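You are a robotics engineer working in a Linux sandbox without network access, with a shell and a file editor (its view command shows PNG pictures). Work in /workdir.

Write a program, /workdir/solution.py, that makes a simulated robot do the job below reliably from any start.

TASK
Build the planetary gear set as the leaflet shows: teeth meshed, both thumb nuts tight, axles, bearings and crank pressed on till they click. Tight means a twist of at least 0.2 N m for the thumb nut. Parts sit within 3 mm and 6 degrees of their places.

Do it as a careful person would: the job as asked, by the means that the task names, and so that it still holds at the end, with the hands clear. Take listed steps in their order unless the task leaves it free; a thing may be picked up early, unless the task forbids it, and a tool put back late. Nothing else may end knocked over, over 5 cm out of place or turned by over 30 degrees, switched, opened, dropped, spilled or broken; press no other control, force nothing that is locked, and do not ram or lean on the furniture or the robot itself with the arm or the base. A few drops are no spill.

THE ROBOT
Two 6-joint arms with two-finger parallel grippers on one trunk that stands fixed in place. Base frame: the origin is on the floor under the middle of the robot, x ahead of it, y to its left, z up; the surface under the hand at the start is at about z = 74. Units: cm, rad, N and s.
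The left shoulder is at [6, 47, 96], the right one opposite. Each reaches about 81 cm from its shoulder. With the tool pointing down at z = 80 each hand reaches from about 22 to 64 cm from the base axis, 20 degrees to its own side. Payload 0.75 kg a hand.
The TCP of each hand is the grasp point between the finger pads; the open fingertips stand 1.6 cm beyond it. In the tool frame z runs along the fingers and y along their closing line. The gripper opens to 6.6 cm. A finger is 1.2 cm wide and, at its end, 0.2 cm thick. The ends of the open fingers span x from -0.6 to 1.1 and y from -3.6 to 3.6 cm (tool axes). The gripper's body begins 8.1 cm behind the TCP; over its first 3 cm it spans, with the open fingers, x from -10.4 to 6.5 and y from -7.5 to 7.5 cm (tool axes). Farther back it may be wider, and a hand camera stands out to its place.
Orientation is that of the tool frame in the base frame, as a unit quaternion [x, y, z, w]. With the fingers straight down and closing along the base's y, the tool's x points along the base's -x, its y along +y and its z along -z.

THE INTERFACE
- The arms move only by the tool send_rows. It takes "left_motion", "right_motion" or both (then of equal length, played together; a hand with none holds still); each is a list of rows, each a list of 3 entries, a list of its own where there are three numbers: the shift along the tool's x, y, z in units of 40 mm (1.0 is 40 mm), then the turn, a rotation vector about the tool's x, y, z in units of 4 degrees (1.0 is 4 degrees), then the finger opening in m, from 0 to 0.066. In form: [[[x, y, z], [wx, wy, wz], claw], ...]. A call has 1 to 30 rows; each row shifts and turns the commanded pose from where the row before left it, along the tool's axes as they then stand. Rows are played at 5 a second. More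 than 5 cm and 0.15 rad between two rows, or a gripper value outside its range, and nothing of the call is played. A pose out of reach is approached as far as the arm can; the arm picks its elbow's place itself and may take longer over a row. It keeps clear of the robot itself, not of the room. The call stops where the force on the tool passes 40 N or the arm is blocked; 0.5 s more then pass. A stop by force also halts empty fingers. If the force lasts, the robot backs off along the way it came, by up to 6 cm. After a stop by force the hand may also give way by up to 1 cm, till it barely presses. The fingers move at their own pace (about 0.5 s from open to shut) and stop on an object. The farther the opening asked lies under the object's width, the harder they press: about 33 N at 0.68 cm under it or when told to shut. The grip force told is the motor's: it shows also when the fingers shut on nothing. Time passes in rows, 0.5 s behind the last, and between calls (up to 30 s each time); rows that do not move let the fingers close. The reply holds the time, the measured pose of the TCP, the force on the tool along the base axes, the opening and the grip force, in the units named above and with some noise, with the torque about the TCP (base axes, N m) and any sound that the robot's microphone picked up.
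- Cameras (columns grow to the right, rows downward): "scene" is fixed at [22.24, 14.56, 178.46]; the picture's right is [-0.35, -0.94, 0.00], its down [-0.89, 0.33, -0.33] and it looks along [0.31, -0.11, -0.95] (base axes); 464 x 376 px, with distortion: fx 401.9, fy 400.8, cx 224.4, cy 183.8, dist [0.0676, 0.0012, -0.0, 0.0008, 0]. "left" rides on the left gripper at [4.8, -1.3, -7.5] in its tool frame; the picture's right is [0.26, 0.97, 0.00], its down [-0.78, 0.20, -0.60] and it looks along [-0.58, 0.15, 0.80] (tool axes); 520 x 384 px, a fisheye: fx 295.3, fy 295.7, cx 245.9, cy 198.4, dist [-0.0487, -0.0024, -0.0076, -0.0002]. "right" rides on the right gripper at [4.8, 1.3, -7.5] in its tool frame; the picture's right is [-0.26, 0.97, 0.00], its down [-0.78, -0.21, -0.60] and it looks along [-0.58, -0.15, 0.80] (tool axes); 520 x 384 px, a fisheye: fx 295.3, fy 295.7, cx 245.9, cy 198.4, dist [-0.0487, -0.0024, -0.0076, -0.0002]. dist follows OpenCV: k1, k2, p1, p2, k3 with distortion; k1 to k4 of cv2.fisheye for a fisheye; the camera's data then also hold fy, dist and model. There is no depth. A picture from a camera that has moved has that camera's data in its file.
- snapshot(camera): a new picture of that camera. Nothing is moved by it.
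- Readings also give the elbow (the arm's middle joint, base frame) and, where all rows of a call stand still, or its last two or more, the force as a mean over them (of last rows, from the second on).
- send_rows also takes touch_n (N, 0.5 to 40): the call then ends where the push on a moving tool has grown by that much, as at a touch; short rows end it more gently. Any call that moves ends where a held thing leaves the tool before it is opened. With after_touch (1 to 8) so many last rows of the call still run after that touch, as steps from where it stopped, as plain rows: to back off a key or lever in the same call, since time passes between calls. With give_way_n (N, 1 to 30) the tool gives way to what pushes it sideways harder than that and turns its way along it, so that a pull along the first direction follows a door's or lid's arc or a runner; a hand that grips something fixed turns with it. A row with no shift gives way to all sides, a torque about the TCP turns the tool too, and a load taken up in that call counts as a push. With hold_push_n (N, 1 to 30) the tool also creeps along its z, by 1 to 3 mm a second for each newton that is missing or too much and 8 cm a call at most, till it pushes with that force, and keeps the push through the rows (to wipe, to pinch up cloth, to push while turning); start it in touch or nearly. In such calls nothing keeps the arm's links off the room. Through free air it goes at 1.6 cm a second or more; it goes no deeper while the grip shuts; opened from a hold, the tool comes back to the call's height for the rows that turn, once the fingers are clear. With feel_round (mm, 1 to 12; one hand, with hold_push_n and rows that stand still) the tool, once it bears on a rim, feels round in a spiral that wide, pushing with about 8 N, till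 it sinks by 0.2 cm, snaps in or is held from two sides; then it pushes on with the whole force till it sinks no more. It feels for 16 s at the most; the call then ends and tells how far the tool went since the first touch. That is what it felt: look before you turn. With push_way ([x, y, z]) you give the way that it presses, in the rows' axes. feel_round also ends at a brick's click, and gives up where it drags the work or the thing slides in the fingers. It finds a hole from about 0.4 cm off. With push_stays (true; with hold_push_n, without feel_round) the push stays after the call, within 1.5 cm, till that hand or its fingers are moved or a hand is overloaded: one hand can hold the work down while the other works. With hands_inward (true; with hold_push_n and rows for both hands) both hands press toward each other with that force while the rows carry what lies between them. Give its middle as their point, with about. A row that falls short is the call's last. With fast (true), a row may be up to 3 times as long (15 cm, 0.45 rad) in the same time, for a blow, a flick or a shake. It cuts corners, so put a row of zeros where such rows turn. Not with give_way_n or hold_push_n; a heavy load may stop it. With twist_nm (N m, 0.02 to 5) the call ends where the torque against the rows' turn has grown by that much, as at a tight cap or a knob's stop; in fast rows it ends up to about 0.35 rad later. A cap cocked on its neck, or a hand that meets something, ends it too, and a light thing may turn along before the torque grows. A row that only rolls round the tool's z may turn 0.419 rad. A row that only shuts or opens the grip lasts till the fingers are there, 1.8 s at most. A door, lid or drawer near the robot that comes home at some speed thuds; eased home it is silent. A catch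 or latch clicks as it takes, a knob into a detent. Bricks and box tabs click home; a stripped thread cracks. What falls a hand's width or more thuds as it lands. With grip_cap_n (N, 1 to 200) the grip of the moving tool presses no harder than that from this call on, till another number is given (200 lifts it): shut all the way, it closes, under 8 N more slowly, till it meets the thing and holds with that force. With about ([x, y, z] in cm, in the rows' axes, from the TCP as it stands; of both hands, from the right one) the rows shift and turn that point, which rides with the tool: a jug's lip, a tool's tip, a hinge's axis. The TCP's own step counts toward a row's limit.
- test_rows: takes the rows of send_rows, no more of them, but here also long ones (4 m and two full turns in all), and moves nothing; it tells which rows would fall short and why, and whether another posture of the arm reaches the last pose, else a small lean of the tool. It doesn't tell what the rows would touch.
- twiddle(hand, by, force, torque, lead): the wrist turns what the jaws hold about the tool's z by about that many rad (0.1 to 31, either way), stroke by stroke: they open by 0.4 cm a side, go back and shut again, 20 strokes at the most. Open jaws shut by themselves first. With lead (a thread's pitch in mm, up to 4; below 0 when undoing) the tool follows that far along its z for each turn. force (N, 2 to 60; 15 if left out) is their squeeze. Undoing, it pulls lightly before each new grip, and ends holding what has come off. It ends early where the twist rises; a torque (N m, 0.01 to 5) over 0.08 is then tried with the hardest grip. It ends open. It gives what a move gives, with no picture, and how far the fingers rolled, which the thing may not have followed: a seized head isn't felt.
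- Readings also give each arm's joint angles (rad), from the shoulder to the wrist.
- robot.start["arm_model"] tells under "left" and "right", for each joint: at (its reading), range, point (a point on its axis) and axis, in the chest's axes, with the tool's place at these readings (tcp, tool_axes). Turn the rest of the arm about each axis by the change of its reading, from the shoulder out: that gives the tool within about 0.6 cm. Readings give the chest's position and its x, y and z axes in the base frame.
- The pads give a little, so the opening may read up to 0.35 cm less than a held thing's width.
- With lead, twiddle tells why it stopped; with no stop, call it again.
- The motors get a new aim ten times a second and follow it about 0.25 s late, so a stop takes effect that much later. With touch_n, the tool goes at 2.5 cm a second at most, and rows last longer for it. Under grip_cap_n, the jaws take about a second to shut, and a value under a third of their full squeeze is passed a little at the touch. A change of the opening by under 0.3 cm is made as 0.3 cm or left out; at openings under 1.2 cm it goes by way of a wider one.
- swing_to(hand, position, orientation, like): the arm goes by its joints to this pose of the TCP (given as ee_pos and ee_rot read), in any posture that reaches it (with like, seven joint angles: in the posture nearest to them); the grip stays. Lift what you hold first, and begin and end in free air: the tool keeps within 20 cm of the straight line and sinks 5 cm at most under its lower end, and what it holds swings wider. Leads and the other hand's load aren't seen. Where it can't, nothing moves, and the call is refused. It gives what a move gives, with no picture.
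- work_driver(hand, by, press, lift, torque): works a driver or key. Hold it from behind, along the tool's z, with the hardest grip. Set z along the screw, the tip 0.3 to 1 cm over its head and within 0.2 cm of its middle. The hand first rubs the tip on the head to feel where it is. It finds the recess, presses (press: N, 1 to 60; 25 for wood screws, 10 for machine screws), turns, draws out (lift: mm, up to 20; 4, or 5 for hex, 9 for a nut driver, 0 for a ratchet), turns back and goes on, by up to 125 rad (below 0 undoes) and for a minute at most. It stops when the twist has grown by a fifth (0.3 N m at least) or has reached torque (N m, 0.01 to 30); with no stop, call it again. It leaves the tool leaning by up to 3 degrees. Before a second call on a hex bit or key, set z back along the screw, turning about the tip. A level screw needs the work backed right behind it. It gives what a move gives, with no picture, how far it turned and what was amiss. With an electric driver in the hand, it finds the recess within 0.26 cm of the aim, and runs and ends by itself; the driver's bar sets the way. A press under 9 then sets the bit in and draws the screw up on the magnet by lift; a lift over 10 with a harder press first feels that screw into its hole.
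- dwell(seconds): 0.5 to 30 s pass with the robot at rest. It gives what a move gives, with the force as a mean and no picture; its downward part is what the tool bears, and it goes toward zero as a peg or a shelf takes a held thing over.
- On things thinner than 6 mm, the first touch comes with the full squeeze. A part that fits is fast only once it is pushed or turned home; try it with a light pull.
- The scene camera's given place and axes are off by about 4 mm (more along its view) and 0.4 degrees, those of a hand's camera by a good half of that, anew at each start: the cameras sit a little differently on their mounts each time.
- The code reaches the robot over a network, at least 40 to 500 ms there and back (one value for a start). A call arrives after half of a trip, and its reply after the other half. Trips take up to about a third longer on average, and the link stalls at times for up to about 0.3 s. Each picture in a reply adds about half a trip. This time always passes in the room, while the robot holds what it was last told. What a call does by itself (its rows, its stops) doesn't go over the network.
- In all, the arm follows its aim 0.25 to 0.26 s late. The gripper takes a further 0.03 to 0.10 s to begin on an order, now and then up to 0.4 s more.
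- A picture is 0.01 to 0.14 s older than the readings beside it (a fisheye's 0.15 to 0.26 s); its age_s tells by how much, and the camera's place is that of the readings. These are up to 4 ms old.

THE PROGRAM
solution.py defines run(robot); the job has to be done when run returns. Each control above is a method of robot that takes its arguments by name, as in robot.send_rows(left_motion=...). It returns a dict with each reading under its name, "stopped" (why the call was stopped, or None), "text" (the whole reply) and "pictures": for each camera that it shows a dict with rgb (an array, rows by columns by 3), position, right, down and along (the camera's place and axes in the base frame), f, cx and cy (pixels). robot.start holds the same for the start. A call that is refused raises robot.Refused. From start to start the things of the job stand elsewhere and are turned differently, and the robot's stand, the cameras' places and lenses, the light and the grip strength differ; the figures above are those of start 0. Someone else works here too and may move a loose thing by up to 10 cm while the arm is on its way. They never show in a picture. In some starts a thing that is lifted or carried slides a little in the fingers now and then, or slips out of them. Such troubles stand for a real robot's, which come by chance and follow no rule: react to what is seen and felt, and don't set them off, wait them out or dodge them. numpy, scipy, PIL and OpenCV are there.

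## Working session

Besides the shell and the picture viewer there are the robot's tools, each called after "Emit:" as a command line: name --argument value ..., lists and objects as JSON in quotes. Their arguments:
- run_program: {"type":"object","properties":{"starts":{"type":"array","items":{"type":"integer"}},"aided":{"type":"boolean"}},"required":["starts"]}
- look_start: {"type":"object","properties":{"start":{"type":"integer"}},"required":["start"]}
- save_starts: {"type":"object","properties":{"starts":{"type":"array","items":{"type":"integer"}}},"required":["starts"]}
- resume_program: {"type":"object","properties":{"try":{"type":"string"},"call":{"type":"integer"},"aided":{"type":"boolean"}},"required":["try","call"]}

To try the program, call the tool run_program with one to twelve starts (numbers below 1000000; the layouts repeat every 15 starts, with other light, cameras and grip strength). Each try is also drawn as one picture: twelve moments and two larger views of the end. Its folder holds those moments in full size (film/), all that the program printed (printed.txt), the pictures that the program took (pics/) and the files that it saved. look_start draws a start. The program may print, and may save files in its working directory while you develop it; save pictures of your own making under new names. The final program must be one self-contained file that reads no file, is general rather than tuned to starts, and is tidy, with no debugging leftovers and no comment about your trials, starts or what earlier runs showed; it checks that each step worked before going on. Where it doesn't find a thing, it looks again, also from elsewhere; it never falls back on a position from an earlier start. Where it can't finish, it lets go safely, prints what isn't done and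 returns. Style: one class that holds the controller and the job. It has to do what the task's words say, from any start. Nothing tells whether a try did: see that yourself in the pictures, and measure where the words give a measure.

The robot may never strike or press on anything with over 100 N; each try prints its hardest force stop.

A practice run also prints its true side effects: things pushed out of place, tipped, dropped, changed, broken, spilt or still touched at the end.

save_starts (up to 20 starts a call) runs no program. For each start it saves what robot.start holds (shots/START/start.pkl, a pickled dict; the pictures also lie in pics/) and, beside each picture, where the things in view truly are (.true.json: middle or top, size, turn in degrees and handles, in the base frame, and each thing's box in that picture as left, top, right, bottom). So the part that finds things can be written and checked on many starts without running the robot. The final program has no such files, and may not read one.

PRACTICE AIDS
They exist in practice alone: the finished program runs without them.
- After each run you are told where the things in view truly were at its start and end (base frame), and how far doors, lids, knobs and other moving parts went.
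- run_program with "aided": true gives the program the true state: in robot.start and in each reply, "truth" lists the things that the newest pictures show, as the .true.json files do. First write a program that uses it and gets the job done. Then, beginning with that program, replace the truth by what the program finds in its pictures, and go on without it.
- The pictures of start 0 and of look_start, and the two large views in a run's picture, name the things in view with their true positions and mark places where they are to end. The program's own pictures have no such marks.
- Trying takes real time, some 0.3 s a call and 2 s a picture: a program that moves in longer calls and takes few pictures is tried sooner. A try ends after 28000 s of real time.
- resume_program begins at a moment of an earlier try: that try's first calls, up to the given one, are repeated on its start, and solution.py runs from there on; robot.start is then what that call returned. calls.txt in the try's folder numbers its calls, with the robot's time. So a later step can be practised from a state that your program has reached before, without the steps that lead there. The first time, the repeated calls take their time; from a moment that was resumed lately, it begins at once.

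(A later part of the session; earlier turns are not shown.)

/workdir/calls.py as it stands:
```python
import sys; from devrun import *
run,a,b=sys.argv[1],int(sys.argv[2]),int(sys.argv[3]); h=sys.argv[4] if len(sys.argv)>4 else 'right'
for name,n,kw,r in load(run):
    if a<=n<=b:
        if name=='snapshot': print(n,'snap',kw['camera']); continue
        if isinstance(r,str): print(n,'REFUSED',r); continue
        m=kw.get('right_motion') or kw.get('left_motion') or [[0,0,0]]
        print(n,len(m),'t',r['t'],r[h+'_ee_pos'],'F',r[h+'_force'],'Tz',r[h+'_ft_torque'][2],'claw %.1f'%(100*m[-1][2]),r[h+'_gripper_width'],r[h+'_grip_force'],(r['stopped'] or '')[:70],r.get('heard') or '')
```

```bash
cd /workdir; cat pic.py | head -30; python3 calls.py 041_start7 1227 1300 2>/dev/null | cut -c1-170; ls runs/041_start7/pics | tail -70 | head -30 | tr '\n' ' '
```

```text
"""pic.py RUN cols k call... : pictures by call number -> v/b.png"""
import sys,cv2; from devrun import *; from mont import mont
run,cols,k=sys.argv[1],int(sys.argv[2]),float(sys.argv[3]); L={n:(kw['camera'],r['pictures'][kw['camera']]['rgb']) for name,n,kw,r in load(run) if name=='snapshot'}
ims=[];lab=[]
for a in sys.argv[4:]:
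    a,*box=a.split(':'); n=int(a); n=sorted(L)[n] if n<0 else min(L,key=lambda m:abs(m-n)); cam,im=L[n]; im=np.ascontiguousarray(im[...,::-1])
    if cam!='scene': im=cv2.rotate(im,cv2.ROTATE_180)
    if box: x0,y0,x1,y1=map(int,box[0].split(',')); im=im[y0:y1,x0:x1]
    ims.append(im); lab.append(n)
mont(ims,cols,k,labels=lab)
1227 snap right
1228 1 t 1894.8 [50.04, -17.16, 88.67] F [0.4, -0.1, -1.2] Tz -0.02 claw 6.6 6.6 0.1  
1229 12 t 1897.8 [46.6, -44.61, 88.82] F [4.4, -0.3, -1.6] Tz -0.03 claw 6.6 6.6 0.0  
1230 3 t 1899.1 [45.53, -44.93, 85.05] F [0.2, 0.0, 1.9] Tz -0.03 claw 6.6 6.6 0.0  
1231 1 t 1900.0 [45.51, -44.98, 84.99] F [1.0, 0.0, 1.5] Tz -0.01 claw 6.6 6.6 0.0  
1232 snap right
1233 5 t 1901.8 [45.34, -45.09, 77.6] F [-0.1, -0.2, 1.9] Tz 0.02 claw 6.6 6.6 0.2  
1234 1 t 1902.7 [45.31, -45.09, 77.55] F [-0.7, -0.9, 1.1] Tz 0.02 claw 6.6 6.6 0.0  
1235 snap right
1236 4 t 1904.4 [45.56, -44.84, 76.71] F [-0.7, -0.5, 1.7] Tz 0.04 claw 6.6 6.6 0.1  
1237 4 t 1906.0 [45.71, -45.06, 76.42] F [-0.1, 0.5, 1.3] Tz 0.02 claw 6.6 6.6 0.1  
1238 4 t 1907.4 [45.75, -44.95, 76.15] F [0.5, -0.2, 0.5] Tz 0.04 claw 6.6 6.6 0.1  
1239 4 t 1908.9 [45.58, -45.08, 76.15] F [-0.6, -0.1, 1.1] Tz 0.02 claw 6.6 6.6 0.1  
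1240 4 t 1910.3 [45.64, -45.09, 76.05] F [0.5, 0.6, 2.1] Tz 0.01 claw 6.6 6.6 0.0  
1241 1 t 1911.9 [45.64, -45.04, 76.04] F [-0.8, -1.1, 4.0] Tz 0.02 claw 0.0 5.27 33.0  
1242 7 t 1913.9 [45.7, -44.96, 78.3] F [-0.2, -0.1, -3.4] Tz 0.02 claw 0.0 5.27 32.6  
1243 5 t 1915.6 [45.95, -44.91, 88.1] F [0.5, 0.7, -3.6] Tz -0.02 claw 0.0 5.27 32.9  
1244 13 t 1918.8 [51.0, -16.59, 89.26] F [-5.0, -4.3, -0.9] Tz -0.05 claw 0.0 5.27 33.0  
1245 2 t 1919.9 [51.61, -15.97, 86.5] F [-2.8, -1.5, -0.8] Tz -0.04 claw 0.0 5.27 33.5  
1246 1 t 1920.7 [51.61, -15.95, 86.48] F [-3.3, -1.5, 0.6] Tz 0.0 claw 0.0 5.27 32.6  
1247 snap right
1248 4 t 1922.5 [51.37, -16.19, 85.42] F [-4.0, -1.8, -0.5] Tz -0.02 claw 0.0 5.27 33.1  
1249 4 t 1923.9 [51.61, -16.08, 85.22] F [-3.5, -3.5, 0.3] Tz 0.04 claw 0.0 5.27 33.2  
1250 4 t 1925.3 [51.43, -15.95, 85.0] F [-1.4, -0.3, 0.5] Tz 0.02 claw 0.0 5.27 33.1  
1251 4 t 1926.8 [51.46, -16.02, 84.79] F [-2.2, -1.2, 2.0] Tz 0.0 claw 0.0 5.27 33.0  
1252 4 t 1928.3 [51.51, -16.2, 84.71] F [-3.0, -2.0, 1.4] Tz -0.03 claw 0.0 5.27 33.1  
1253 4 t 1929.7 [51.5, -16.16, 84.39] F [-5.3, -3.6, -0.2] Tz -0.02 claw 0.0 5.27 33.1  
1254 3 t 1931.0 [51.51, -16.19, 83.74] F [1.5, -0.6, 2.2] Tz -0.02 claw 0.0 5.27 33.4  
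1255 6 t 1932.8 [51.52, -16.13, 83.68] F [-1.4, -1.7, 10.7] Tz -0.02 claw 0.0 5.27 33.2  
1256 6 t 1934.6 [51.52, -16.12, 83.66] F [2.0, -0.7, 17.7] Tz 0.03 claw 0.0 5.27 33.2  
1257 6 t 1936.5 [51.53, -16.14, 83.72] F [-3.0, -3.3, 1.5] Tz -0.03 claw 0.0 5.27 32.9  
1258 1 t 1937.7 [51.57, -16.09, 83.62] F [2.0, 1.6, 0.8] Tz 0.02 claw 6.2 6.26 0.0  
1259 5 t 1939.3 [51.45, -16.17, 85.29] F [0.2, 0.7, -2.1] Tz 0.0 claw 6.2 6.26 0.0  
1260 1 t 1940.2 [52.18, -17.07, 85.84] F [9.2, 2.9, -1.2] Tz 0.0 claw 0.0 0.44 33.0  
1261 1 t 1941.0 [52.14, -17.1, 85.91] F [9.2, 2.4, -1.9] Tz -0.03 claw 0.0 0.44 32.5  
1262 snap right
1263 3 t 1942.6 [52.05, -17.04, 86.06] F [8.8, 0.7, -1.6] Tz -0.04 claw 0.0 0.44 32.5  
1264 4 t 1944.0 [52.04, -17.01, 85.87] F [6.3, -5.6, 5.2] Tz 0.02 claw 0.0 0.48 32.6  
1265 4 t 1945.5 [52.04, -16.99, 85.58] F [5.7, -9.1, 6.0] Tz 0.06 claw 0.0 0.48 32.4  
1266 4 t 1947.0 [50.3, -14.16, 85.56] F [3.9, -3.0, 2.8] Tz 0.02 claw 0.0 0.48 33.0  
1267 4 t 1948.4 [50.11, -14.16, 85.46] F [0.0, -1.0, 2.9] Tz -0.02 claw 0.0 0.48 33.4  
1268 4 t 1949.9 [50.37, -14.32, 85.33] F [-6.6, -0.4, 4.6] Tz 0.01 claw 0.0 0.48 32.7  
1269 4 t 1951.3 [50.48, -14.4, 85.31] F [-5.0, 5.2, 4.5] Tz -0.04 claw 0.0 0.48 33.3  
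1270 4 t 1952.8 [51.49, -15.85, 85.3] F [-3.6, 4.8, 6.2] Tz 0.0 claw 0.0 0.48 33.0  
1271 6 t 1954.6 [51.55, -15.86, 85.2] F [-7.4, 4.9, 10.7] Tz -0.02 claw 0.0 0.48 33.2  
1272 6 t 1956.5 [51.59, -15.86, 85.17] F [-4.4, 6.8, 18.1] Tz -0.01 claw 0.0 0.48 33.0  
1273 6 t 1958.3 [51.62, -15.9, 85.16] F [-5.1, 7.0, 22.8] Tz 0.03 claw 0.0 0.48 33.3  
1274 6 t 1960.2 [51.65, -15.89, 85.14] F [-4.0, 7.5, 28.3] Tz 0.02 claw 0.0 0.44 33.2  
1275 6 t 1962.1 [51.66, -15.88, 85.03] F [-3.4, 7.4, 31.7] Tz -0.05 claw 0.0 0.48 33.0  
1276 6 t 1963.9 [51.65, -15.89, 84.79] F [-2.0, 10.5, 33.3] Tz -0.02 claw 0.0 0.48 33.3  
1277 6 t 1965.8 [51.62, -15.86, 84.92] F [-9.0, 3.6, 5.1] Tz 0.02 claw 0.0 0.48 32.7  
1278 3 t 1967.0 [53.56, -18.77, 86.16] F [1.2, 1.1, -2.9] Tz -0.01 claw 0.0 0.48 33.1  
1279 2 t 1968.1 [55.76, -22.1, 88.35] F [-1.2, -0.2, -2.1] Tz -0.03 claw 0.0 0.48 33.1  
1280 4 t 1969.5 [50.94, -15.9, 88.36] F [6.9, 5.8, -0.6] Tz 0.03 claw 0.0 0.48 33.1  
1281 1 t 1970.4 [51.35, -15.96, 87.27] F [1.0, 0.7, 1.1] Tz 0.01 claw 0.0 0.48 32.7  
1282 1 t 1971.2 [51.38, -15.98, 87.2] F [0.2, 0.7, 1.9] Tz 0.02 claw 0.0 0.44 33.0  
1283 snap right
1284 3 t 1972.7 [51.64, -15.83, 86.13] F [-5.5, -3.7, 2.0] Tz 0.02 claw 0.0 0.44 32.8  
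1285 4 t 1974.2 [51.9, -15.68, 86.11] F [-4.2, -3.7, 5.5] Tz 0.02 claw 0.0 0.48 33.2  
1286 4 t 1975.6 [51.82, -15.75, 86.07] F [2.1, 1.3, 8.6] Tz 0.0 claw 0.0 0.48 33.2  
1287 4 t 1977.1 [51.76, -15.76, 86.07] F [-1.3, -0.9, 11.3] Tz 0.07 claw 0.0 0.48 32.5  
1288 4 t 1978.5 [51.76, -15.75, 86.05] F [4.3, 3.4, 16.0] Tz 0.01 claw 0.0 0.48 33.2  
1289 4 t 1980.0 [51.74, -15.78, 86.05] F [2.6, 2.9, 17.5] Tz 0.0 claw 0.0 0.48 32.8  
1290 4 t 1981.4 [51.72, -15.78, 86.04] F [4.0, 2.9, 21.5] Tz 0.02 claw 0.0 0.48 32.7  
1291 4 t 1983.0 [51.6, -15.83, 86.0] F [0.9, 0.3, 24.0] Tz 0.04 claw 0.0 0.48 33.1  
1292 6 t 1984.8 [51.56, -15.82, 85.9] F [7.8, 5.8, 35.7] Tz 0.04 claw 0.0 0.48 32.7  
1293 6 t 1986.4 [51.55, -15.81, 85.97] F [1.4, 0.7, 2.6] Tz 0.02 claw 0.0 0.48 32.8 stopped in row 5 (right hand): the force on the tool passed its limit  
1294 6 t 1988.2 [51.49, -15.9, 85.93] F [6.4, 5.6, 22.8] Tz 0.03 claw 0.0 0.48 32.8  
1295 3 t 1989.5 [50.81, -16.52, 85.84] F [2.2, 1.1, 5.2] Tz -0.03 claw 0.0 0.48 32.8  
1296 3 t 1990.8 [50.13, -17.07, 85.77] F [2.5, 2.0, 4.7] Tz 0.0 claw 0.0 0.48 32.4  
1297 2 t 1992.3 [49.53, -17.76, 86.61] F [-0.1, 0.8, -3.7] Tz -0.04 claw 6.6 6.6 0.1  
1298 4 t 1993.7 [47.56, -18.64, 90.91] F [5.7, 3.1, -0.3] Tz 0.0 claw 6.6 6.6 0.1  
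1299 1 t 1994.6 [47.52, -18.66, 90.93] F [6.4, 3.2, -0.5] Tz -0.03 claw 6.6 6.6 0.1  
1300 snap right
660_right.json 660_right.png 680_right.json 680_right.png 687_left.json 687_left.png 690_left.json 690_left.png 710_right.json 710_right.png 713_right.json 713_right.png 726_right.json 726_right.png 746_right.json 746_right.png 751_right.json 751_right.png 754_right.json 754_right.png 767_right.json 767_right.png 780_right.json 780_right.png 785_right.json 785_right.png 788_right.json 788_right.png 799_right.json 799_right.png 
```

```bash
cd /workdir; python3 pic.py 041_start7 3 0.9 1227 1247 1262 1283 1300 1304
```

```text
(no output)
```

View /workdir/v/b.png

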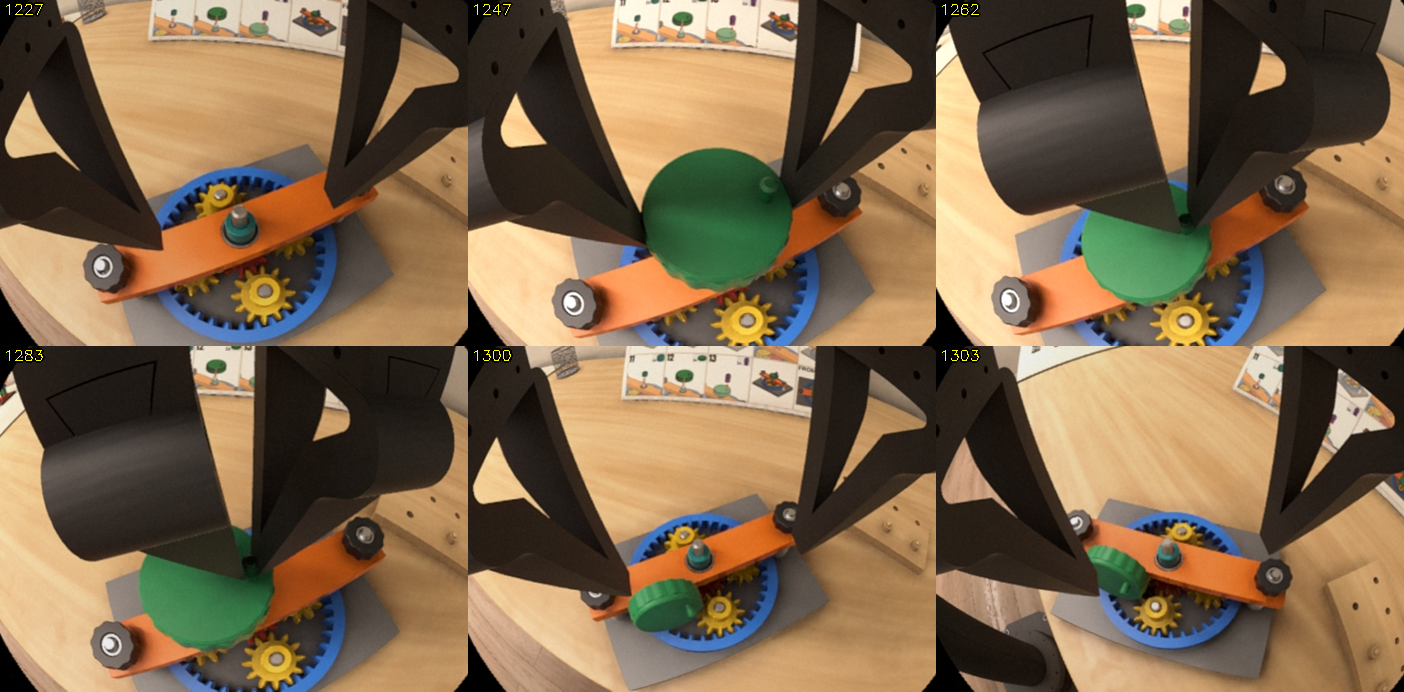

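```bash
cd /workdir; cat > heldstat.py <<'E'
import re,glob,sys,numpy as np
from collections import defaultdict
S=defaultdict(list)
for f in sorted(glob.glob('runs/%s_start*/say.txt'%sys.argv[1])):
    L=open(f).read().split('\n')
    for i,l in enumerate(L):
        if l.startswith('    held '):
            kind=l.split()[1]; v=np.array([float(x) for x in re.findall(r'-?\d+\.?\d*',l.split('stops')[0])][:16])
            rubs=0; ok=None
            for m in L[i+1:]:
                if m.startswith('    rub'): rubs+=1
                if m.startswith('    entered'): ok='True' in m; break
                if m.startswith('=====') : break
            S[kind].append((v,rubs,ok))
            if (np.abs(v[10:13]).max()>1.5 and v[8]>v[0]) or ok is False or rubs>12 or (v[0]<.55 and kind!='axle'): print(f.split('/')[1],kind,v[:5],v[6],'|',v[8:13],v[14],rubs,ok)
for k,a in S.items():
    v=np.array([x[0] for x in a]); print(k,len(a),'share',np.percentile(v[:,0],[0,10,50]).round(2),'med off',np.median(v[:,2:5],axis=0),'rubs',np.percentile([x[1] for x in a],[50,90,100]))
E
python3 heldstat.py 041; grep -n -B6 MISHAP runs/041_start{8,14,20}/say.txt | cut -d/ -f2- | cut -c7-150; grep -n -B6 "MISHAP the planet" runs/041_start{3,7}/say.txt | cut -d/ -f2- | cut -c7-150
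```

```text
041_start1 bearing [ 0.84 42.   -0.6  -0.1  -0.7 ] -0.4 | [ 0.85 44.   -1.8  -0.4   1.  ] -3.4 4 True
041_start11 axle [ 0.29 10.   -0.3  -0.3   0.3 ] 1.1 | [ 0.37 16.    1.9   0.4   8.7 ] -8.0 4 True
041_start11 axle [ 0.39 15.   -0.1  -0.3  -0.7 ] 1.0 | [ 0.42 15.    0.5  -0.   -2.5 ] 1.1 5 True
041_start11 axle [ 0.67 28.   -0.7  -0.3   0.3 ] 0.1 | [ 0.69 29.   -1.   -0.5   1.6 ] 2.2 5 True
041_start11 sleeve [ 0.76 42.    0.1  -0.1   0.7 ] 0.1 | [ 0.79 44.   -0.2  -0.2   1.7 ] 0.4 5 True
041_start11 sleeve [ 0.76 45.   -0.4  -0.    0.7 ] 0.3 | [ 0.82 49.   -1.   -0.3   2.7 ] 1.0 4 True
041_start11 bearing [ 0.8 41.  -1.1 -0.   0.1] -1.5 | [ 0.85 44.   -2.9  -0.5   2.9 ] -5.0 5 True
041_start12 sun [ 0.53 27.   -0.1  -0.3   1.  ] 0.0 | [ 0.61 31.   -0.9  -0.3   2.5 ] -1.0 3 True
041_start12 sleeve [ 0.6 33.   0.1 -0.2 -0.6] -0.4 | [ 0.65 34.    0.7  -0.   -2.1 ] -0.7 4 True
041_start12 bearing [ 0.8 40.  -1.8  0.1  2.2] 0.0 | [ 0.82 42.   -3.3  -0.2   4.9 ] -2.1 4 True
041_start14 bearing [ 0.83 40.   -0.6   0.1   0.2 ] 0.0 | [ 0.9 47.  -2.7 -0.6  3.7] -4.7 5 True
041_start14 axle [ 0.62 23.   -1.5  -0.2  -0.3 ] -2.2 | [ 0.71 25.   -2.2  -0.5   3.  ] 1.2 4 True
041_start14 axle [ 0.37 19.   -1.5  -0.2  -0.1 ] -3.4 | [ 0.4 21.  -0.6 -0.5 -2.4] -2.1 5 True
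041_start14 ring [ 0.68 28.    0.9  -0.3  -2.  ] -0.4 | [ 0.71 30.    0.8  -0.3  -2.1 ] 0.0 0 None
041_start14 sleeve [ 0.73 40.   -0.2  -0.    0.2 ] -0.2 | [ 0.77 43.   -0.9  -0.3   3.2 ] 1.1 4 True
041_start14 sleeve [ 0.73 44.   -0.7   0.1  -1.3 ] -0.1 | [ 0.77 46.   -0.5   0.2  -1.9 ] -0.3 3 True
041_start14 bearing [ 0.74 37.   -1.8  -0.3   1.5 ] -0.4 | [ 0.8 41.  -3.6 -0.6  4.5] -4.9 3 True
041_start14 collar [ 0.42 19.   -0.3   0.8  -0.1 ] 0.3 | [ 0.49 21.   -2.8  -0.4  -5.5 ] -10.5 6 True
041_start2 bearing [ 0.82 42.   -0.1  -0.3   1.1 ] -0.9 | [ 0.87 45.   -1.   -0.5   2.5 ] -3.5 3 True
041_start2 axle [ 0.6 18.  -0.5 -0.3  0.4] -1.4 | [ 0.61 17.   -1.2  -0.5   2.3 ] -0.8 5 True
041_start2 axle [ 0.56 18.   -0.5  -0.2   0.5 ] -0.9 | [ 0.58 19.   -0.9  -0.4   1.9 ] -0.3 6 True
041_start20 axle [ 0.57 28.   -1.   -0.7   1.1 ] -0.7 | [ 0.73 38.   -1.3  -1.    2.6 ] 4.7 15 True
041_start20 collar [ 0.48 21.   -0.2   0.    0.  ] -0.8 | [ 0.35 16.   -3.4  -1.6  -3.9 ] -13.5 4 True
041_start3 bearing [ 0.85 41.   -0.9   0.2  -0.3 ] 0.1 | [ 0.88 44.   -2.7  -0.4   2.7 ] -3.5 8 True
041_start3 ring [ 0.46 51.    1.5   0.4   2.7 ] 2.2 | [ 0.49 56.    1.3   0.2   2.8 ] 1.1 0 None
041_start3 ring [ 0.36 39.    1.5  -0.1   1.7 ] 0.4 | [ 0.6 69.   1.4  0.4  4.3] -0.2 0 None
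041_start3 sleeve [ 0.71 42.   -0.1  -0.1  -0.3 ] 0.0 | [ 0.76 45.   -0.8  -0.4   2.1 ] 1.0 4 True
041_start3 bearing [ 0.86 42.   -1.1   0.    0.2 ] -1.3 | [ 0.92 49.   -3.2  -0.6   3.6 ] -5.4 5 True
041_start4 bearing [ 0.82 40.   -0.5   0.1   0.6 ] -0.4 | [ 0.84 41.   -1.3  -0.1   1.7 ] -1.8 9 True
041_start4 axle [ 0.67 32.   -3.   -0.4   1.1 ] -3.5 | [ 0.76 35.   -1.3   0.4  -4.6 ] -4.5 5 True
041_start4 axle [ 0.62 26.   -2.2  -0.2   1.8 ] -3.0 | [ 0.76 31.   -1.5  -0.1   0.5 ] 0.6 17 True
041_start4 sleeve [ 0.72 42.   -0.3   0.1   0.4 ] 0.9 | [ 0.82 49.   -0.8  -0.1   2.  ] 1.4 5 True
041_start6 bearing [ 0.84 41.   -0.3   0.    0.2 ] -0.9 | [ 0.9 47.  -2.1 -0.4  2.9] -5.5 4 True
041_start6 planet [ 0.86 54.   -0.6  -0.4  -0.2 ] -0.2 | [ 0.9 56.  -0.7 -0.4 -0.1] -0.2 15 True
041_start6 bearing [ 0.86 43.   -0.4   0.2   0.2 ] -0.2 | [ 0.91 48.   -2.   -0.3   2.9 ] -3.3 4 True
041_start7 bearing [ 0.88 42.   -0.4   0.4  -0.3 ] -1.0 | [ 0.94 49.   -2.6  -0.3   3.1 ] -5.5 14 True
041_start7 axle [ 0.46 23.   -0.4  -0.1  -0.6 ] -0.2 | [ 0.58 30.   -1.2  -0.4   2.7 ] 3.8 7 True
041_start7 axle [ 0.44 24.   -0.5   0.1  -0.4 ] -2.1 | [ 0.54 29.   -1.5  -0.2   2.4 ] 4.4 5 True
041_start7 sleeve [ 0.51 30.    0.5   0.2  -0.3 ] 0.5 | [ 0.56 33.    0.7   0.2  -0.9 ] 0.3 5 True
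041_start7 bearing [ 0.82 41.    0.2   0.3  -0.1 ] -1.3 | [ 0.88 44.   -0.7  -0.1   1.7 ] -2.8 4 True
041_start7 collar [ 0.47 21.   -0.2   0.4   0.5 ] 1.0 | [ 0.58 26.   -3.6  -1.3  -2.9 ] -6.3 26 False
041_start7 collar [ 0.49 20.    0.4   0.    0.2 ] 1.5 | [ 0.49 19.    1.1   0.2  -1.8 ] -4.2 20 False
041_start7 collar [ 0.4 16.   0.5  0.1  0.1] 0.2 | [ 0.49 21.   -0.1  -0.2   3.6 ] 11.1 20 False
041_start8 bearing [ 0.73 36.   -1.7   0.1   0.4 ] -0.1 | [ 0.94 47.   -3.7  -0.4   3.7 ] -3.2 4 True
041_start8 axle [ 0.49 26.   -1.5  -0.3   1.1 ] 0.1 | [ 0.58 33.   -2.6  -0.8   4.7 ] 3.5 5 True
041_start8 planet [ 0.79 48.   -0.4  -0.1  -0.6 ] -0.3 | [ 0.78 47.   -0.4  -0.2  -0.6 ] -0.4 18 True
041_start8 planet [ 0.89 55.   -0.4  -0.   -0.5 ] -0.6 | [ 0.9 56.  -0.4 -0.  -0.5] -0.7 13 True
041_start8 sun [ 0.64 30.   -0.1   0.3  -0.5 ] -0.6 | [ 0.64 30.   -0.1   0.3  -0.8 ] -0.8 26 False
041_start8 sun [ 0.57 26.   -0.9   0.1   0.3 ] 0.1 | [ 0.63 31.   -2.2  -0.4   0.6 ] -4.1 7 True
041_start8 sleeve [ 0.8 47.  -0.6 -0.2  0.9] -0.0 | [ 0.81 48.   -1.   -0.3   1.9 ] 0.2 4 True
041_start8 bearing [ 0.84 41.   -0.4   0.2   0.8 ] -0.4 | [ 0.86 44.   -1.4  -0.1   2.7 ] -2.1 5 True
041_start8 knob [ 0.83 35.    0.   -0.2   0.8 ] -0.1 | [ 0.86 37.   -0.4  -0.3   1.8 ] 0.2 7 True
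bearing 19 share [0.73 0.78 0.83] med off [-0.5  0.1  0.2] rubs [ 4.   8.2 14. ]
axle 40 share [0.29 0.37 0.58] med off [-0.7 -0.3  0.2] rubs [ 5. 11. 17.]
ring 22 share [0.36 0.68 0.78] med off [ 0.1  0.  -0.1] rubs [0. 0. 0.]
planet 40 share [0.71 0.76 0.84] med off [-0.45 -0.2  -0.45] rubs [ 6.5 11.1 18. ]
sun 11 share [0.53 0.57 0.67] med off [-0.1  0.1  0.1] rubs [ 4.  7. 26.]
sleeve 19 share [0.51 0.66 0.76] med off [-0.2 -0.1  0.3] rubs [4. 5. 5.]
bridge 10 share [0.62 0.86 0.98] med off [-0.1   0.   -0.15] rubs [6.5 8.1 9. ]
nut 16 share [0.93 0.94 0.98] med off [-0.1 -0.3  0. ] rubs [5.  7.5 9. ]
collar 9 share [0.4  0.42 0.49] med off [0.1 0.1 0.2] rubs [ 6.  21.2 26. ]
crank 6 share [0.72 0.74 0.76] med off [-0.25 -0.2   0.5 ] rubs [5.  5.5 6. ]
knob 5 share [0.83 0.86 0.95] med off [-0.1 -0.2  0.5] rubs [7.  8.2 9. ]
art8/say.txt-356-    spot plate 0.75 165 [ 1.  -0.1 -0.9] [ 0.1 -0.7  0.3] [0.1 0.1 0.2] 
art8/say.txt-357-    held ring 0.77 83 [-0.1 -0.  -0.2] [0.  0.  0.1] 0.8 86 [-0.1 -0.1 -0.1] [ 0. -0.  0.] 
art8/say.txt-358-    lay [-0.5 -0.5 -1.3] [-1.1 -1.3 10.3] 
art8/say.txt-359-    spot plate 0.68 242 [-0.9 -0.4  0. ] [-0.2  0.2 -0.1] [0.1 0.1 0.3] 
art8/say.txt-360-    spot ring 0.88 243 [-1.6  3.5  0.8] [-0.1  0.2  9.7] 
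art8/say.txt-361-    OFF ring [-3.6 -1.3  0.9] 
art8/say.txt:362:    MISHAP the ring isn't home 

art8/say.txt-762-    tight 27.0 [-1.7 -2.4  5.3] 
art8/say.txt-763-    tight 31.0 [-1.2 -1.9  4.1] 
art8/say.txt-764-    tight 32.0 [-3.3 -2.8  4.8] 
art8/say.txt-765-    tight 43.0 [ 2.7 -0.9  6.7] 
art8/say.txt-766-    spot plate 0.19 50 [-5.3 -0.4 -1. ] [ 0.1  0.8 -0.7] [0.3 0.3 0.5] 
art8/say.txt-767-    spot plate 0.19 49 [-5.4 -2.5 -3.3] [-0.4  1.8 -0.7] [0.3 0.4 0.8] 
art8/say.txt:768:    MISHAP the plate isn't where it was 

art14/say.txt-329-    spot ring 0.96 178 [0.8 1.5 0.4] [-0.   0.2 10.1] 
art14/say.txt-330-    spot ring 0.77 75 [-0.2  0.1  0. ] [-0.   0.1  0.4] 
art14/say.txt-331-    gripped ring [-0.8  0.4 -0.3] 1.29 12.0 stops so far: 1, the hardest at 42 N
art14/say.txt-332-    fetch ring 7.54 stops so far: 1, the hardest at 42 N
art14/say.txt-333-    spot ring 0.88 166 [0.7 0.1 1.4] [ 0.2  0.2 -0.3] 
art14/say.txt-334-    spot ring 0.05 4 [4.6 5.7 0.5] [ 0.1 -0.   2.8] 
art14/say.txt:335:    MISHAP the ring isn't where it was stops so far: 1, the hardest at 42 N

art20/say.txt-140-bearing [ 65.86 -44.94] -76
art20/say.txt-141-===== -1  68 103
art20/say.txt-142-    plan [14.4 13.1 14.2] 
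art20/say.txt-143-    fetch nut 8.0 
art20/say.txt-144-    spot nut 1.0 85 [ 1.8 -0.3 -0.3] [-0.  -0.1  7.5] 
art20/say.txt-145-    spot nut 0.0 0 [0. 0. 0.] [-0.  0. -0.] 
art20/say.txt:146:    MISHAP the nut isn't where it was 
art3/say.txt-408-    fetch planet -inf 
art3/say.txt-409-    pass planet 7.0 
art3/say.txt-410-    spot planet 0.99 92 [ 1.1 -0.5 -0.8] [-0.  -0.4 -0.8] 
art3/say.txt-411-    spot planet 0.89 76 [ 0.9  0.  -1.1] [-0.3 -0.  30.2] 
art3/say.txt-412-    gripped planet [1.1 0.2 0.8] 1.65 12.0 
art3/say.txt-413-    STOPPED stopped in row 4 (left hand): the held thing left the tool; the commanded pose is now the measured one heard: thud 
art3/say.txt:414:    MISHAP the planet slipped out of the fingers heard: thud | stopped in row 4 (left hand): the held thing left the tool; the 

art7/say.txt-314-CHECKPOINT 5 411
art7/say.txt-315-===== 6 planet 411 515
art7/say.txt-316-    fetch planet -inf 
art7/say.txt-317-    pass planet 7.03 
art7/say.txt-318-    spot planet 0.93 100 [-1.7  0.7 -0.6] [-0.1 -0.3  2.2] 
art7/say.txt-319-    spot planet 0.0 0 [0. 0. 0.] [-0.  0.  0.] 
art7/say.txt:320:    MISHAP the planet isn't where it was 
```

```bash
cd /workdir; grep -n -m1 -B8 -A3 "STOPPED" runs/041_start14/say.txt | cut -c1-170; echo; grep -n -B4 -A12 "held bearing 0.73" runs/041_start8/say.txt | cut -c1-150;echo; grep -n -B8 -A12 "held ring 0.46" runs/041_start3/say.txt | cut -c1-150; echo; sed -n 330,350p runs/041_start14/say.txt | cut -c1-110
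```

```text
278-    press 8 75.82 [1.3 0.9 4.5] False 
279-    press 14 75.79 [ 0.1 -2.   8.9] False 
280-    press 20 75.76 [ 3.   1.8 14.5] False 
281-    press 26 75.74 [ 0.4  0.1 18.4] False 
282-    press 32 75.71 [-2.5 -1.9 23.2] False 
283-    press 38 75.7 [ 3.   1.1 29.8] False 
284-    press 44 75.7 [-0.2 -0.4 31.1] False 
285-    press 50 75.7 [-1.5 -0.4 32.4] False 
286:    STOPPED stopped in row 4 (right hand): the force on the tool passed its limit at 42 N (the readings are from after the stop); the commanded pose is now the measur
287-    press 56 75.76 [-0.1 -0.9  4. ] False stops so far: 1, the hardest at 42 N | stopped in row 4 (right hand): the force on the tool passed its limit at 42 N (the re
288-    pressed [0.7 1.4 4.6] 1.16 stops so far: 1, the hardest at 42 N
289-    spot plate 0.86 232 [ 0.8  0.8 -1.2] [ 0.1 -0.1  0.4] [0.1 0.1 0.3] 

225-    spot bearing 0.98 55 [-0.1 -0.6 -0.1] [0.1 0.1 0. ] 
226-    spot bearing 1.0 56 [ 1.5 -0.  -0.6] [0.  0.1 0. ] 
227-    gripped bearing [ 1.5  0.5 -0.3] 2.04 16.0 
228-    spot plate 0.93 89 [0.3 0.4 0.2] [-0.1  0.1 -0.1] [0.1 0.1 0.1] 
229:    held bearing 0.73 36 [-1.7  0.1  0.4] [ 0.6 -0.1  0. ] 0.94 47 [-3.7 -0.4  3.7] [ 0.2 -3.2 -0. ] 
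230-    rub [ 1.2 -0.8  2.9] [ 0.1 -0.1 -0.1] [-4.7 -2.8  0.5] 
231-    rub [-0.5 -1.1 -0.3] [-0.2  0.4  0. ] [-4.2 -2.1  0.7] 
232-    rub [ 1.1  0.2 -1.5] [ 0.1  0.  -0.3] [-2.1 -1.7 -0.2] 
233-    rub [ 1.1  0.6 -3.1] [0.1 0.1 0. ] [-1.3 -2.5  2.8] 
234-    entered bearing True 
235-    spot plate 0.9 88 [0.2 0.2 0.5] [-0.1  0.1  0.1] [0.1 0.1 0.2] 
236-    press 8 76.02 [2.5 2.7 7.3] False 
237-    press 14 76.01 [ 1.3  1.7 13.7] False 
238-    press 20 76.0 [ 1.9  2.1 17. ] False 
239-    press 26 76.0 [ 4.2  3.  21.6] False 
240-    press 32 75.93 [ 3.1  2.2 24.6] True heard: snap
241-    pressed [-1.7 -1.1 -0.5] 1.33 

332-    spot ring 0.89 182 [ 0.3  0.4 -0.5] [-0.1  0.  -0.2] 
333-    spot ring 0.83 82 [-0.2  0.3 -0.1] [-0.4  0.1  0.1] 
334-    gripped ring [-1.   1.1  0.8] 1.29 0.0 
335-    fetch ring 7.27 
336-    spot ring 0.91 221 [-1.5  3.1  1. ] [0.1 0.1 9.1] 
337-    spot ring 0.77 119 [-0.   0.1  0.1] [ 0.2 -0.2 10.2] 
338-    gripped ring [-0.1  0.2  0.1] 1.29 0.0 
339-    spot plate 0.78 169 [ 0.4  0.4 -0.7] [ 0.3 -0.2  0. ] [0.1 0.1 0.3] 
340:    held ring 0.46 51 [1.5 0.4 2.7] [1.5 2.2 0.8] 0.49 56 [1.3 0.2 2.8] [2.3 1.1 1.3] 
341-    spot plate 0.77 173 [ 0.4  0.1 -1.3] [ 0.2 -0.5  0.1] [0.1 0.1 0.2] 
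342-    held ring 0.36 39 [ 1.5 -0.1  1.7] [2.2 0.4 1.6] 0.6 69 [1.4 0.4 4.3] [-0.3 -0.2  1.2] 
343-    lay [-0.1  0.6 -0.7] [-2.8 -1.4  8.4] 
344-    spot plate 0.84 325 [-0.8 -0.6  0.6] [-0.2  0.4 -0.2] [0.1 0.1 0.3] 
345-    spot ring 0.91 250 [ 1.3 -0.9  0.6] [0.  0.1 9.4] 
346-    OFF ring [0.8 1.4 0.6] 
347-CHECKPOINT 5 456
348-===== 6 planet 456 608
349-    fetch planet -inf 
350-    pass planet 6.96 
351-    spot planet 0.96 89 [ 1.7 -1.6 -0.9] [-0.2 -0.3  1.8] 
352-    spot planet 0.92 77 [ 1.1 -0.3 -1.3] [-0.3 -0.2 29.6] 

    spot ring 0.77 75 [-0.2  0.1  0. ] [-0.   0.1  0.4] 
    gripped ring [-0.8  0.4 -0.3] 1.29 12.0 stops so far: 1, the hardest at 42 N
    fetch ring 7.54 stops so far: 1, the hardest at 42 N
    spot ring 0.88 166 [0.7 0.1 1.4] [ 0.2  0.2 -0.3] 
    spot ring 0.05 4 [4.6 5.7 0.5] [ 0.1 -0.   2.8] 
    MISHAP the ring isn't where it was stops so far: 1, the hardest at 42 N
    sought ring [41.4 -0.6 75. ] 0.73 stops so far: 1, the hardest at 42 N
    checked ring 0.9 [46.5  5.8 74. ] [ 0. -0. 10.] stops so far: 1, the hardest at 42 N
    fetch ring 5.65 stops so far: 1, the hardest at 42 N
    spot ring 0.76 126 [-0.4  1.3  1.6] [ 0.2  0.3 10. ] 
    spot ring 0.79 45 [ 1.3  0.1 -0.7] [ 0.4 -0.2  9.6] 
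    gripped ring [0.5 1.3 1.2] 1.35 24.0 stops so far: 1, the hardest at 42 N
    spot plate 0.86 156 [ 0.7 -1.9 -0.9] [-0.4 -0.2 -0.2] [0.1 0.2 0.3] 
    held ring 0.68 28 [ 0.9 -0.3 -2. ] [-1.2 -0.4 -1.8] 0.71 30 [ 0.8 -0.3 -2.1] [-1.1  0.  -1.6] stops so far
    spot plate 0.8 92 [ 0.2  0.8 -0.8] [-0.1 -0.2  0.1] [0.1 0.2 0.2] 
    held ring 0.78 32 [ 0.1 -0.1 -0.1] [0.2 0.  0.3] 0.78 32 [ 0.2 -0.  -0.3] [0.2 0.1 0.2] stops so far: 1, t
    lay [-1.3 -0.3 -0.4] [0.2 0.8 6.3] stops so far: 1, the hardest at 42 N
    lay [-0.9 -0.1 -0.5] [0.1 1.  6.8] stops so far: 1, the hardest at 42 N
    lay [-0.6  0.5 -0.4] [0.8 1.  7.5] stops so far: 1, the hardest at 42 N
    lay [ 0.3  0.8 -0.7] [1.8 0.5 5.8] stops so far: 1, the hardest at 42 N
    lay [-0.3  0.3 -0.4] [-3.6 -1.9  8. ] stops so far: 1, the hardest at 42 N
```

```bash
cd /workdir; sed -n '/===== 0/,$p' runs/041_start1/say.txt | grep -v 'File\|^ *[~^]\|  rub\|  press\|  slide' | cut -c1-130 | head -90; echo; sed -n '/===== 13/,$p' runs/041_start4/say.txt | grep -v 'File\|^ *[~^]\|  rub\|  press\|  slide' | cut -c1-130 | head -60
```

```text
===== 0 bearing 166 195
    fetch bearing 7.2 
    spot bearing 0.98 55 [ 0.6 -0.5 -0.4] [0.1 0.1 0. ] 
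    spot bearing 1.0 56 [ 0.6  0.1 -0.6] [ 0.1 -0.1 -0. ] 
    gripped bearing [-0.3 -0.6  0.9] 2.07 12.0 
INJECT 0 bearing ('here', 0) 179
    MISHAP injected drop 
    sought bearing [ 63.5 -37.4  75. ] 0.85 
    checked bearing 0.85 [ 63.6 -37.4  75.9] [-6.6  1.4  7.4] 
    fetch bearing -0.53 
    spot bearing 1.0 56 [ 1.9 -0.9  0.4] [ 0.  -1.5  0.3] 
    spot bearing 0.95 53 [-1.   0.6  0.9] [0.8 0.6 0.6] 
    gripped bearing [-0.1  0.5  1.7] 2.07 0.0 
    spot plate 0.82 89 [ 0.6 -0.2 -0.2] [0.2 0.  0.2] [0.1 0.1 0.2] 
    held bearing 0.84 42 [-0.6 -0.1 -0.7] [ 0.6 -0.4 -0. ] 0.85 44 [-1.8 -0.4  1. ] [ 0.8 -3.4  0. ] 
    entered bearing True 
    spot plate 0.83 90 [-0.1  0.  -0. ] [ 0.1  0.  -0.2] [0.1 0.  0.1] 
    spot plate 0.75 197 [-0.3  0.2 -0.2] [-0.1 -0.1  0.2] [0.1 0.1 0.3] 
    spot bearing 1.0 56 [ 0.2  0.2 -1.1] [0.  0.1 0. ] 
    OFF bearing [-0.2  0.2 -1.1] 
CHECKPOINT 0 251
===== 1 axle 251 299
    fetch axle 6.35 
    spot axle 0.82 33 [0.4 1.3 0. ] [-0.1 -0.1 -0. ] 
    spot axle 0.72 29 [ 1.1  0.4 -0.3] [-0.  -0.1  0. ] 
    gripped axle [ 1.2  0.1 -0.2] 0.66 24.0 
INJECT 1 axle ('plate', 0.5, (1.0, 1.0, 4.5)) 270
    MISHAP injected drop 
    sought axle [ 52.3 -19.9  75. ] 0.53 
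    checked axle 0.21 [ 48.4 -21.4  75.4] [-0.1  0.3 10. ] 
    sought axle [ 48. -20.  74.] 0.63 
    checked axle 0.59 [ 46.8 -20.   76.2] [ 8.7 -5.  -0.3] 
    turn up axle -5.76 
    spot axle 0.68 50 [-0.4 -0.1 -0.5] [ 1.   1.9 -1.5] 
    spot axle 0.62 46 [ 0.2  0.  -0.3] [-1.9 -3.1 -0.5] 
    gripped axle [-0.2  0.6  0.2] 1.17 91.67 
    MISHAP the axle isn't where it was 
    sought axle [ 46.7 -20.   75. ] 0.61 
    checked axle 0.64 [ 50.3 -22.2  76.1] [-8.5  5.3  0.1] 
    turn up axle -2.57 
    spot axle 0.74 55 [-1.5 -0.7 -1.3] [ 1.8  2.9 -2.5] 
    spot axle 0.74 55 [ 0.4 -0.4  0.9] [-1.9 -2.8  0.9] 
    gripped axle [ 0.2  0.6 -0.2] 0.94 89.51 
    turn up axle 4.66 
    spot axle 0.74 49 [3.3 0.8 0.4] [ 0.6 -0.3 -0.3] 
    spot axle 0.57 29 [-0.5 -1.4  0.6] [-2.5  1.5 -2. ] 
    gripped axle [ 0.5 -0.9 -0.6] 0.62 44.91 
    fetch axle 7.87 
    spot axle 0.05 2 [-4.1  4.1 -0.3] [-0. -0.  0.] 
    MISHAP the axle isn't where it was 
    sought axle [ 47.  -47.8  75. ] 0.43 
    checked axle 0.25 [ 45.7 -47.   74. ] [5.5 4.2 7.2] 
    sought axle [ 48. -42.  74.] 0.5 
    checked axle 0.24 [ 45.9 -47.1  73.9] [4.5 4.5 7.7] 
    sought axle [ 60. -52.  74.] 0.14 
    sought axle [ 62. -32.  74.] 0.31 
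    checked axle 0.31 [ 59.  -29.4  76.1] [ 9.5  3.2 -0.2] 
    sought axle [ 68. -38.  74.] 0.29 
    sought axle [ 48. -20.  74.] 0.3 
    sought axle [ 62. -12.  74.] 0.08 
    sought axle [44. -4. 74.] 0.22 
    sought axle [44.  4. 74.] 0.21 
    sought axle [62. 12. 74.] 0.2 
    sought axle [48. 20. 74.] 0.47 
    checked axle -0.02 [59.9 17.3 74. ] [ 0.  0. 10.] 
    sought axle [62. 32. 74.] 0.17 
    sought axle [68. 38. 74.] -0.05 
    sought axle [48. 42. 74.] 0.09 
    sought axle [60. 52. 74.] 0.17 
Traceback (most recent call last):
RuntimeError: the axle is nowhere to be seen

FAILED 1 RuntimeError('the axle is nowhere to be seen')

===== 13 bridge 958 1341
    fetch bridge -inf 
    pass bridge 0.0 
    spot bridge 1.0 138 [ 3.9 -0.2 -0.1] [-0.   0.1 -0.9] 
    spot bridge 1.0 128 [ 0.1 -0.2  0.1] [0. 0. 0.] 
    hook [ 0.3 -0.   0.5] [1.1 0.  3.6] 
    draw [66.3 18.4 74.5] [ 6.  -3.4 -1.6] 
    draw [64.1 19.3 74.5] [ 5.5 -2.2 -2.4] 
    draw [60.8 21.  74.7] [ 5.3 -3.2 -1.6] 
    draw [57.2 22.7 74.8] [-0.4 -0.4 -2.6] 
    draw [53.4 24.4 74.7] [ 5.5 -2.4 -1.9] 
    fetch bridge -inf 
    pass bridge 6.32 
    spot bridge 0.99 125 [-0.9 -1.2 -1. ] [ 0.1 -0.   2. ] 
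    spot bridge 0.99 119 [-0.3 -0.3  0. ] [-0.1  0.  -0. ] 
    gripped bridge [-0.8  0.4  2.4] 3.13 4.0 
    fetch bridge 6.32 
    spot bridge 0.93 89 [-0.7 -0.5  0.1] [-0.   0.1  0.1] 
    spot bridge 0.97 93 [ 0.7 -0.5 -0.6] [ 0. -0. -0.] 
    gripped bridge [-0.8 -1.  -0. ] 3.09 8.0 
INJECT 13 bridge ('here', 0) 1023
    MISHAP injected drop 
    sought bridge [40.6 -1.2 75. ] 0.0 
    sought bridge [44. -4. 74.] 0.0 
    sought bridge [44.  4. 74.] 0.0 
    sought bridge [ 48. -20.  74.] 0.0 
    sought bridge [48. 20. 74.] 0.0 
    sought bridge [ 62. -12.  74.] 0.0 
    sought bridge [62. 12. 74.] 0.0 
    sought bridge [ 62. -32.  74.] 0.0 
    sought bridge [62. 32. 74.] 0.0 
    sought bridge [ 48. -42.  74.] 0.0 
    sought bridge [48. 42. 74.] 0.0 
    sought bridge [ 68. -38.  74.] 0.0 
    sought bridge [68. 38. 74.] 0.0 
    sought bridge [ 60. -52.  74.] 0.0 
    sought bridge [60. 52. 74.] 0.0 
Traceback (most recent call last):
RuntimeError: the bridge is nowhere to be seen

FAILED 13 RuntimeError('the bridge is nowhere to be seen')
```

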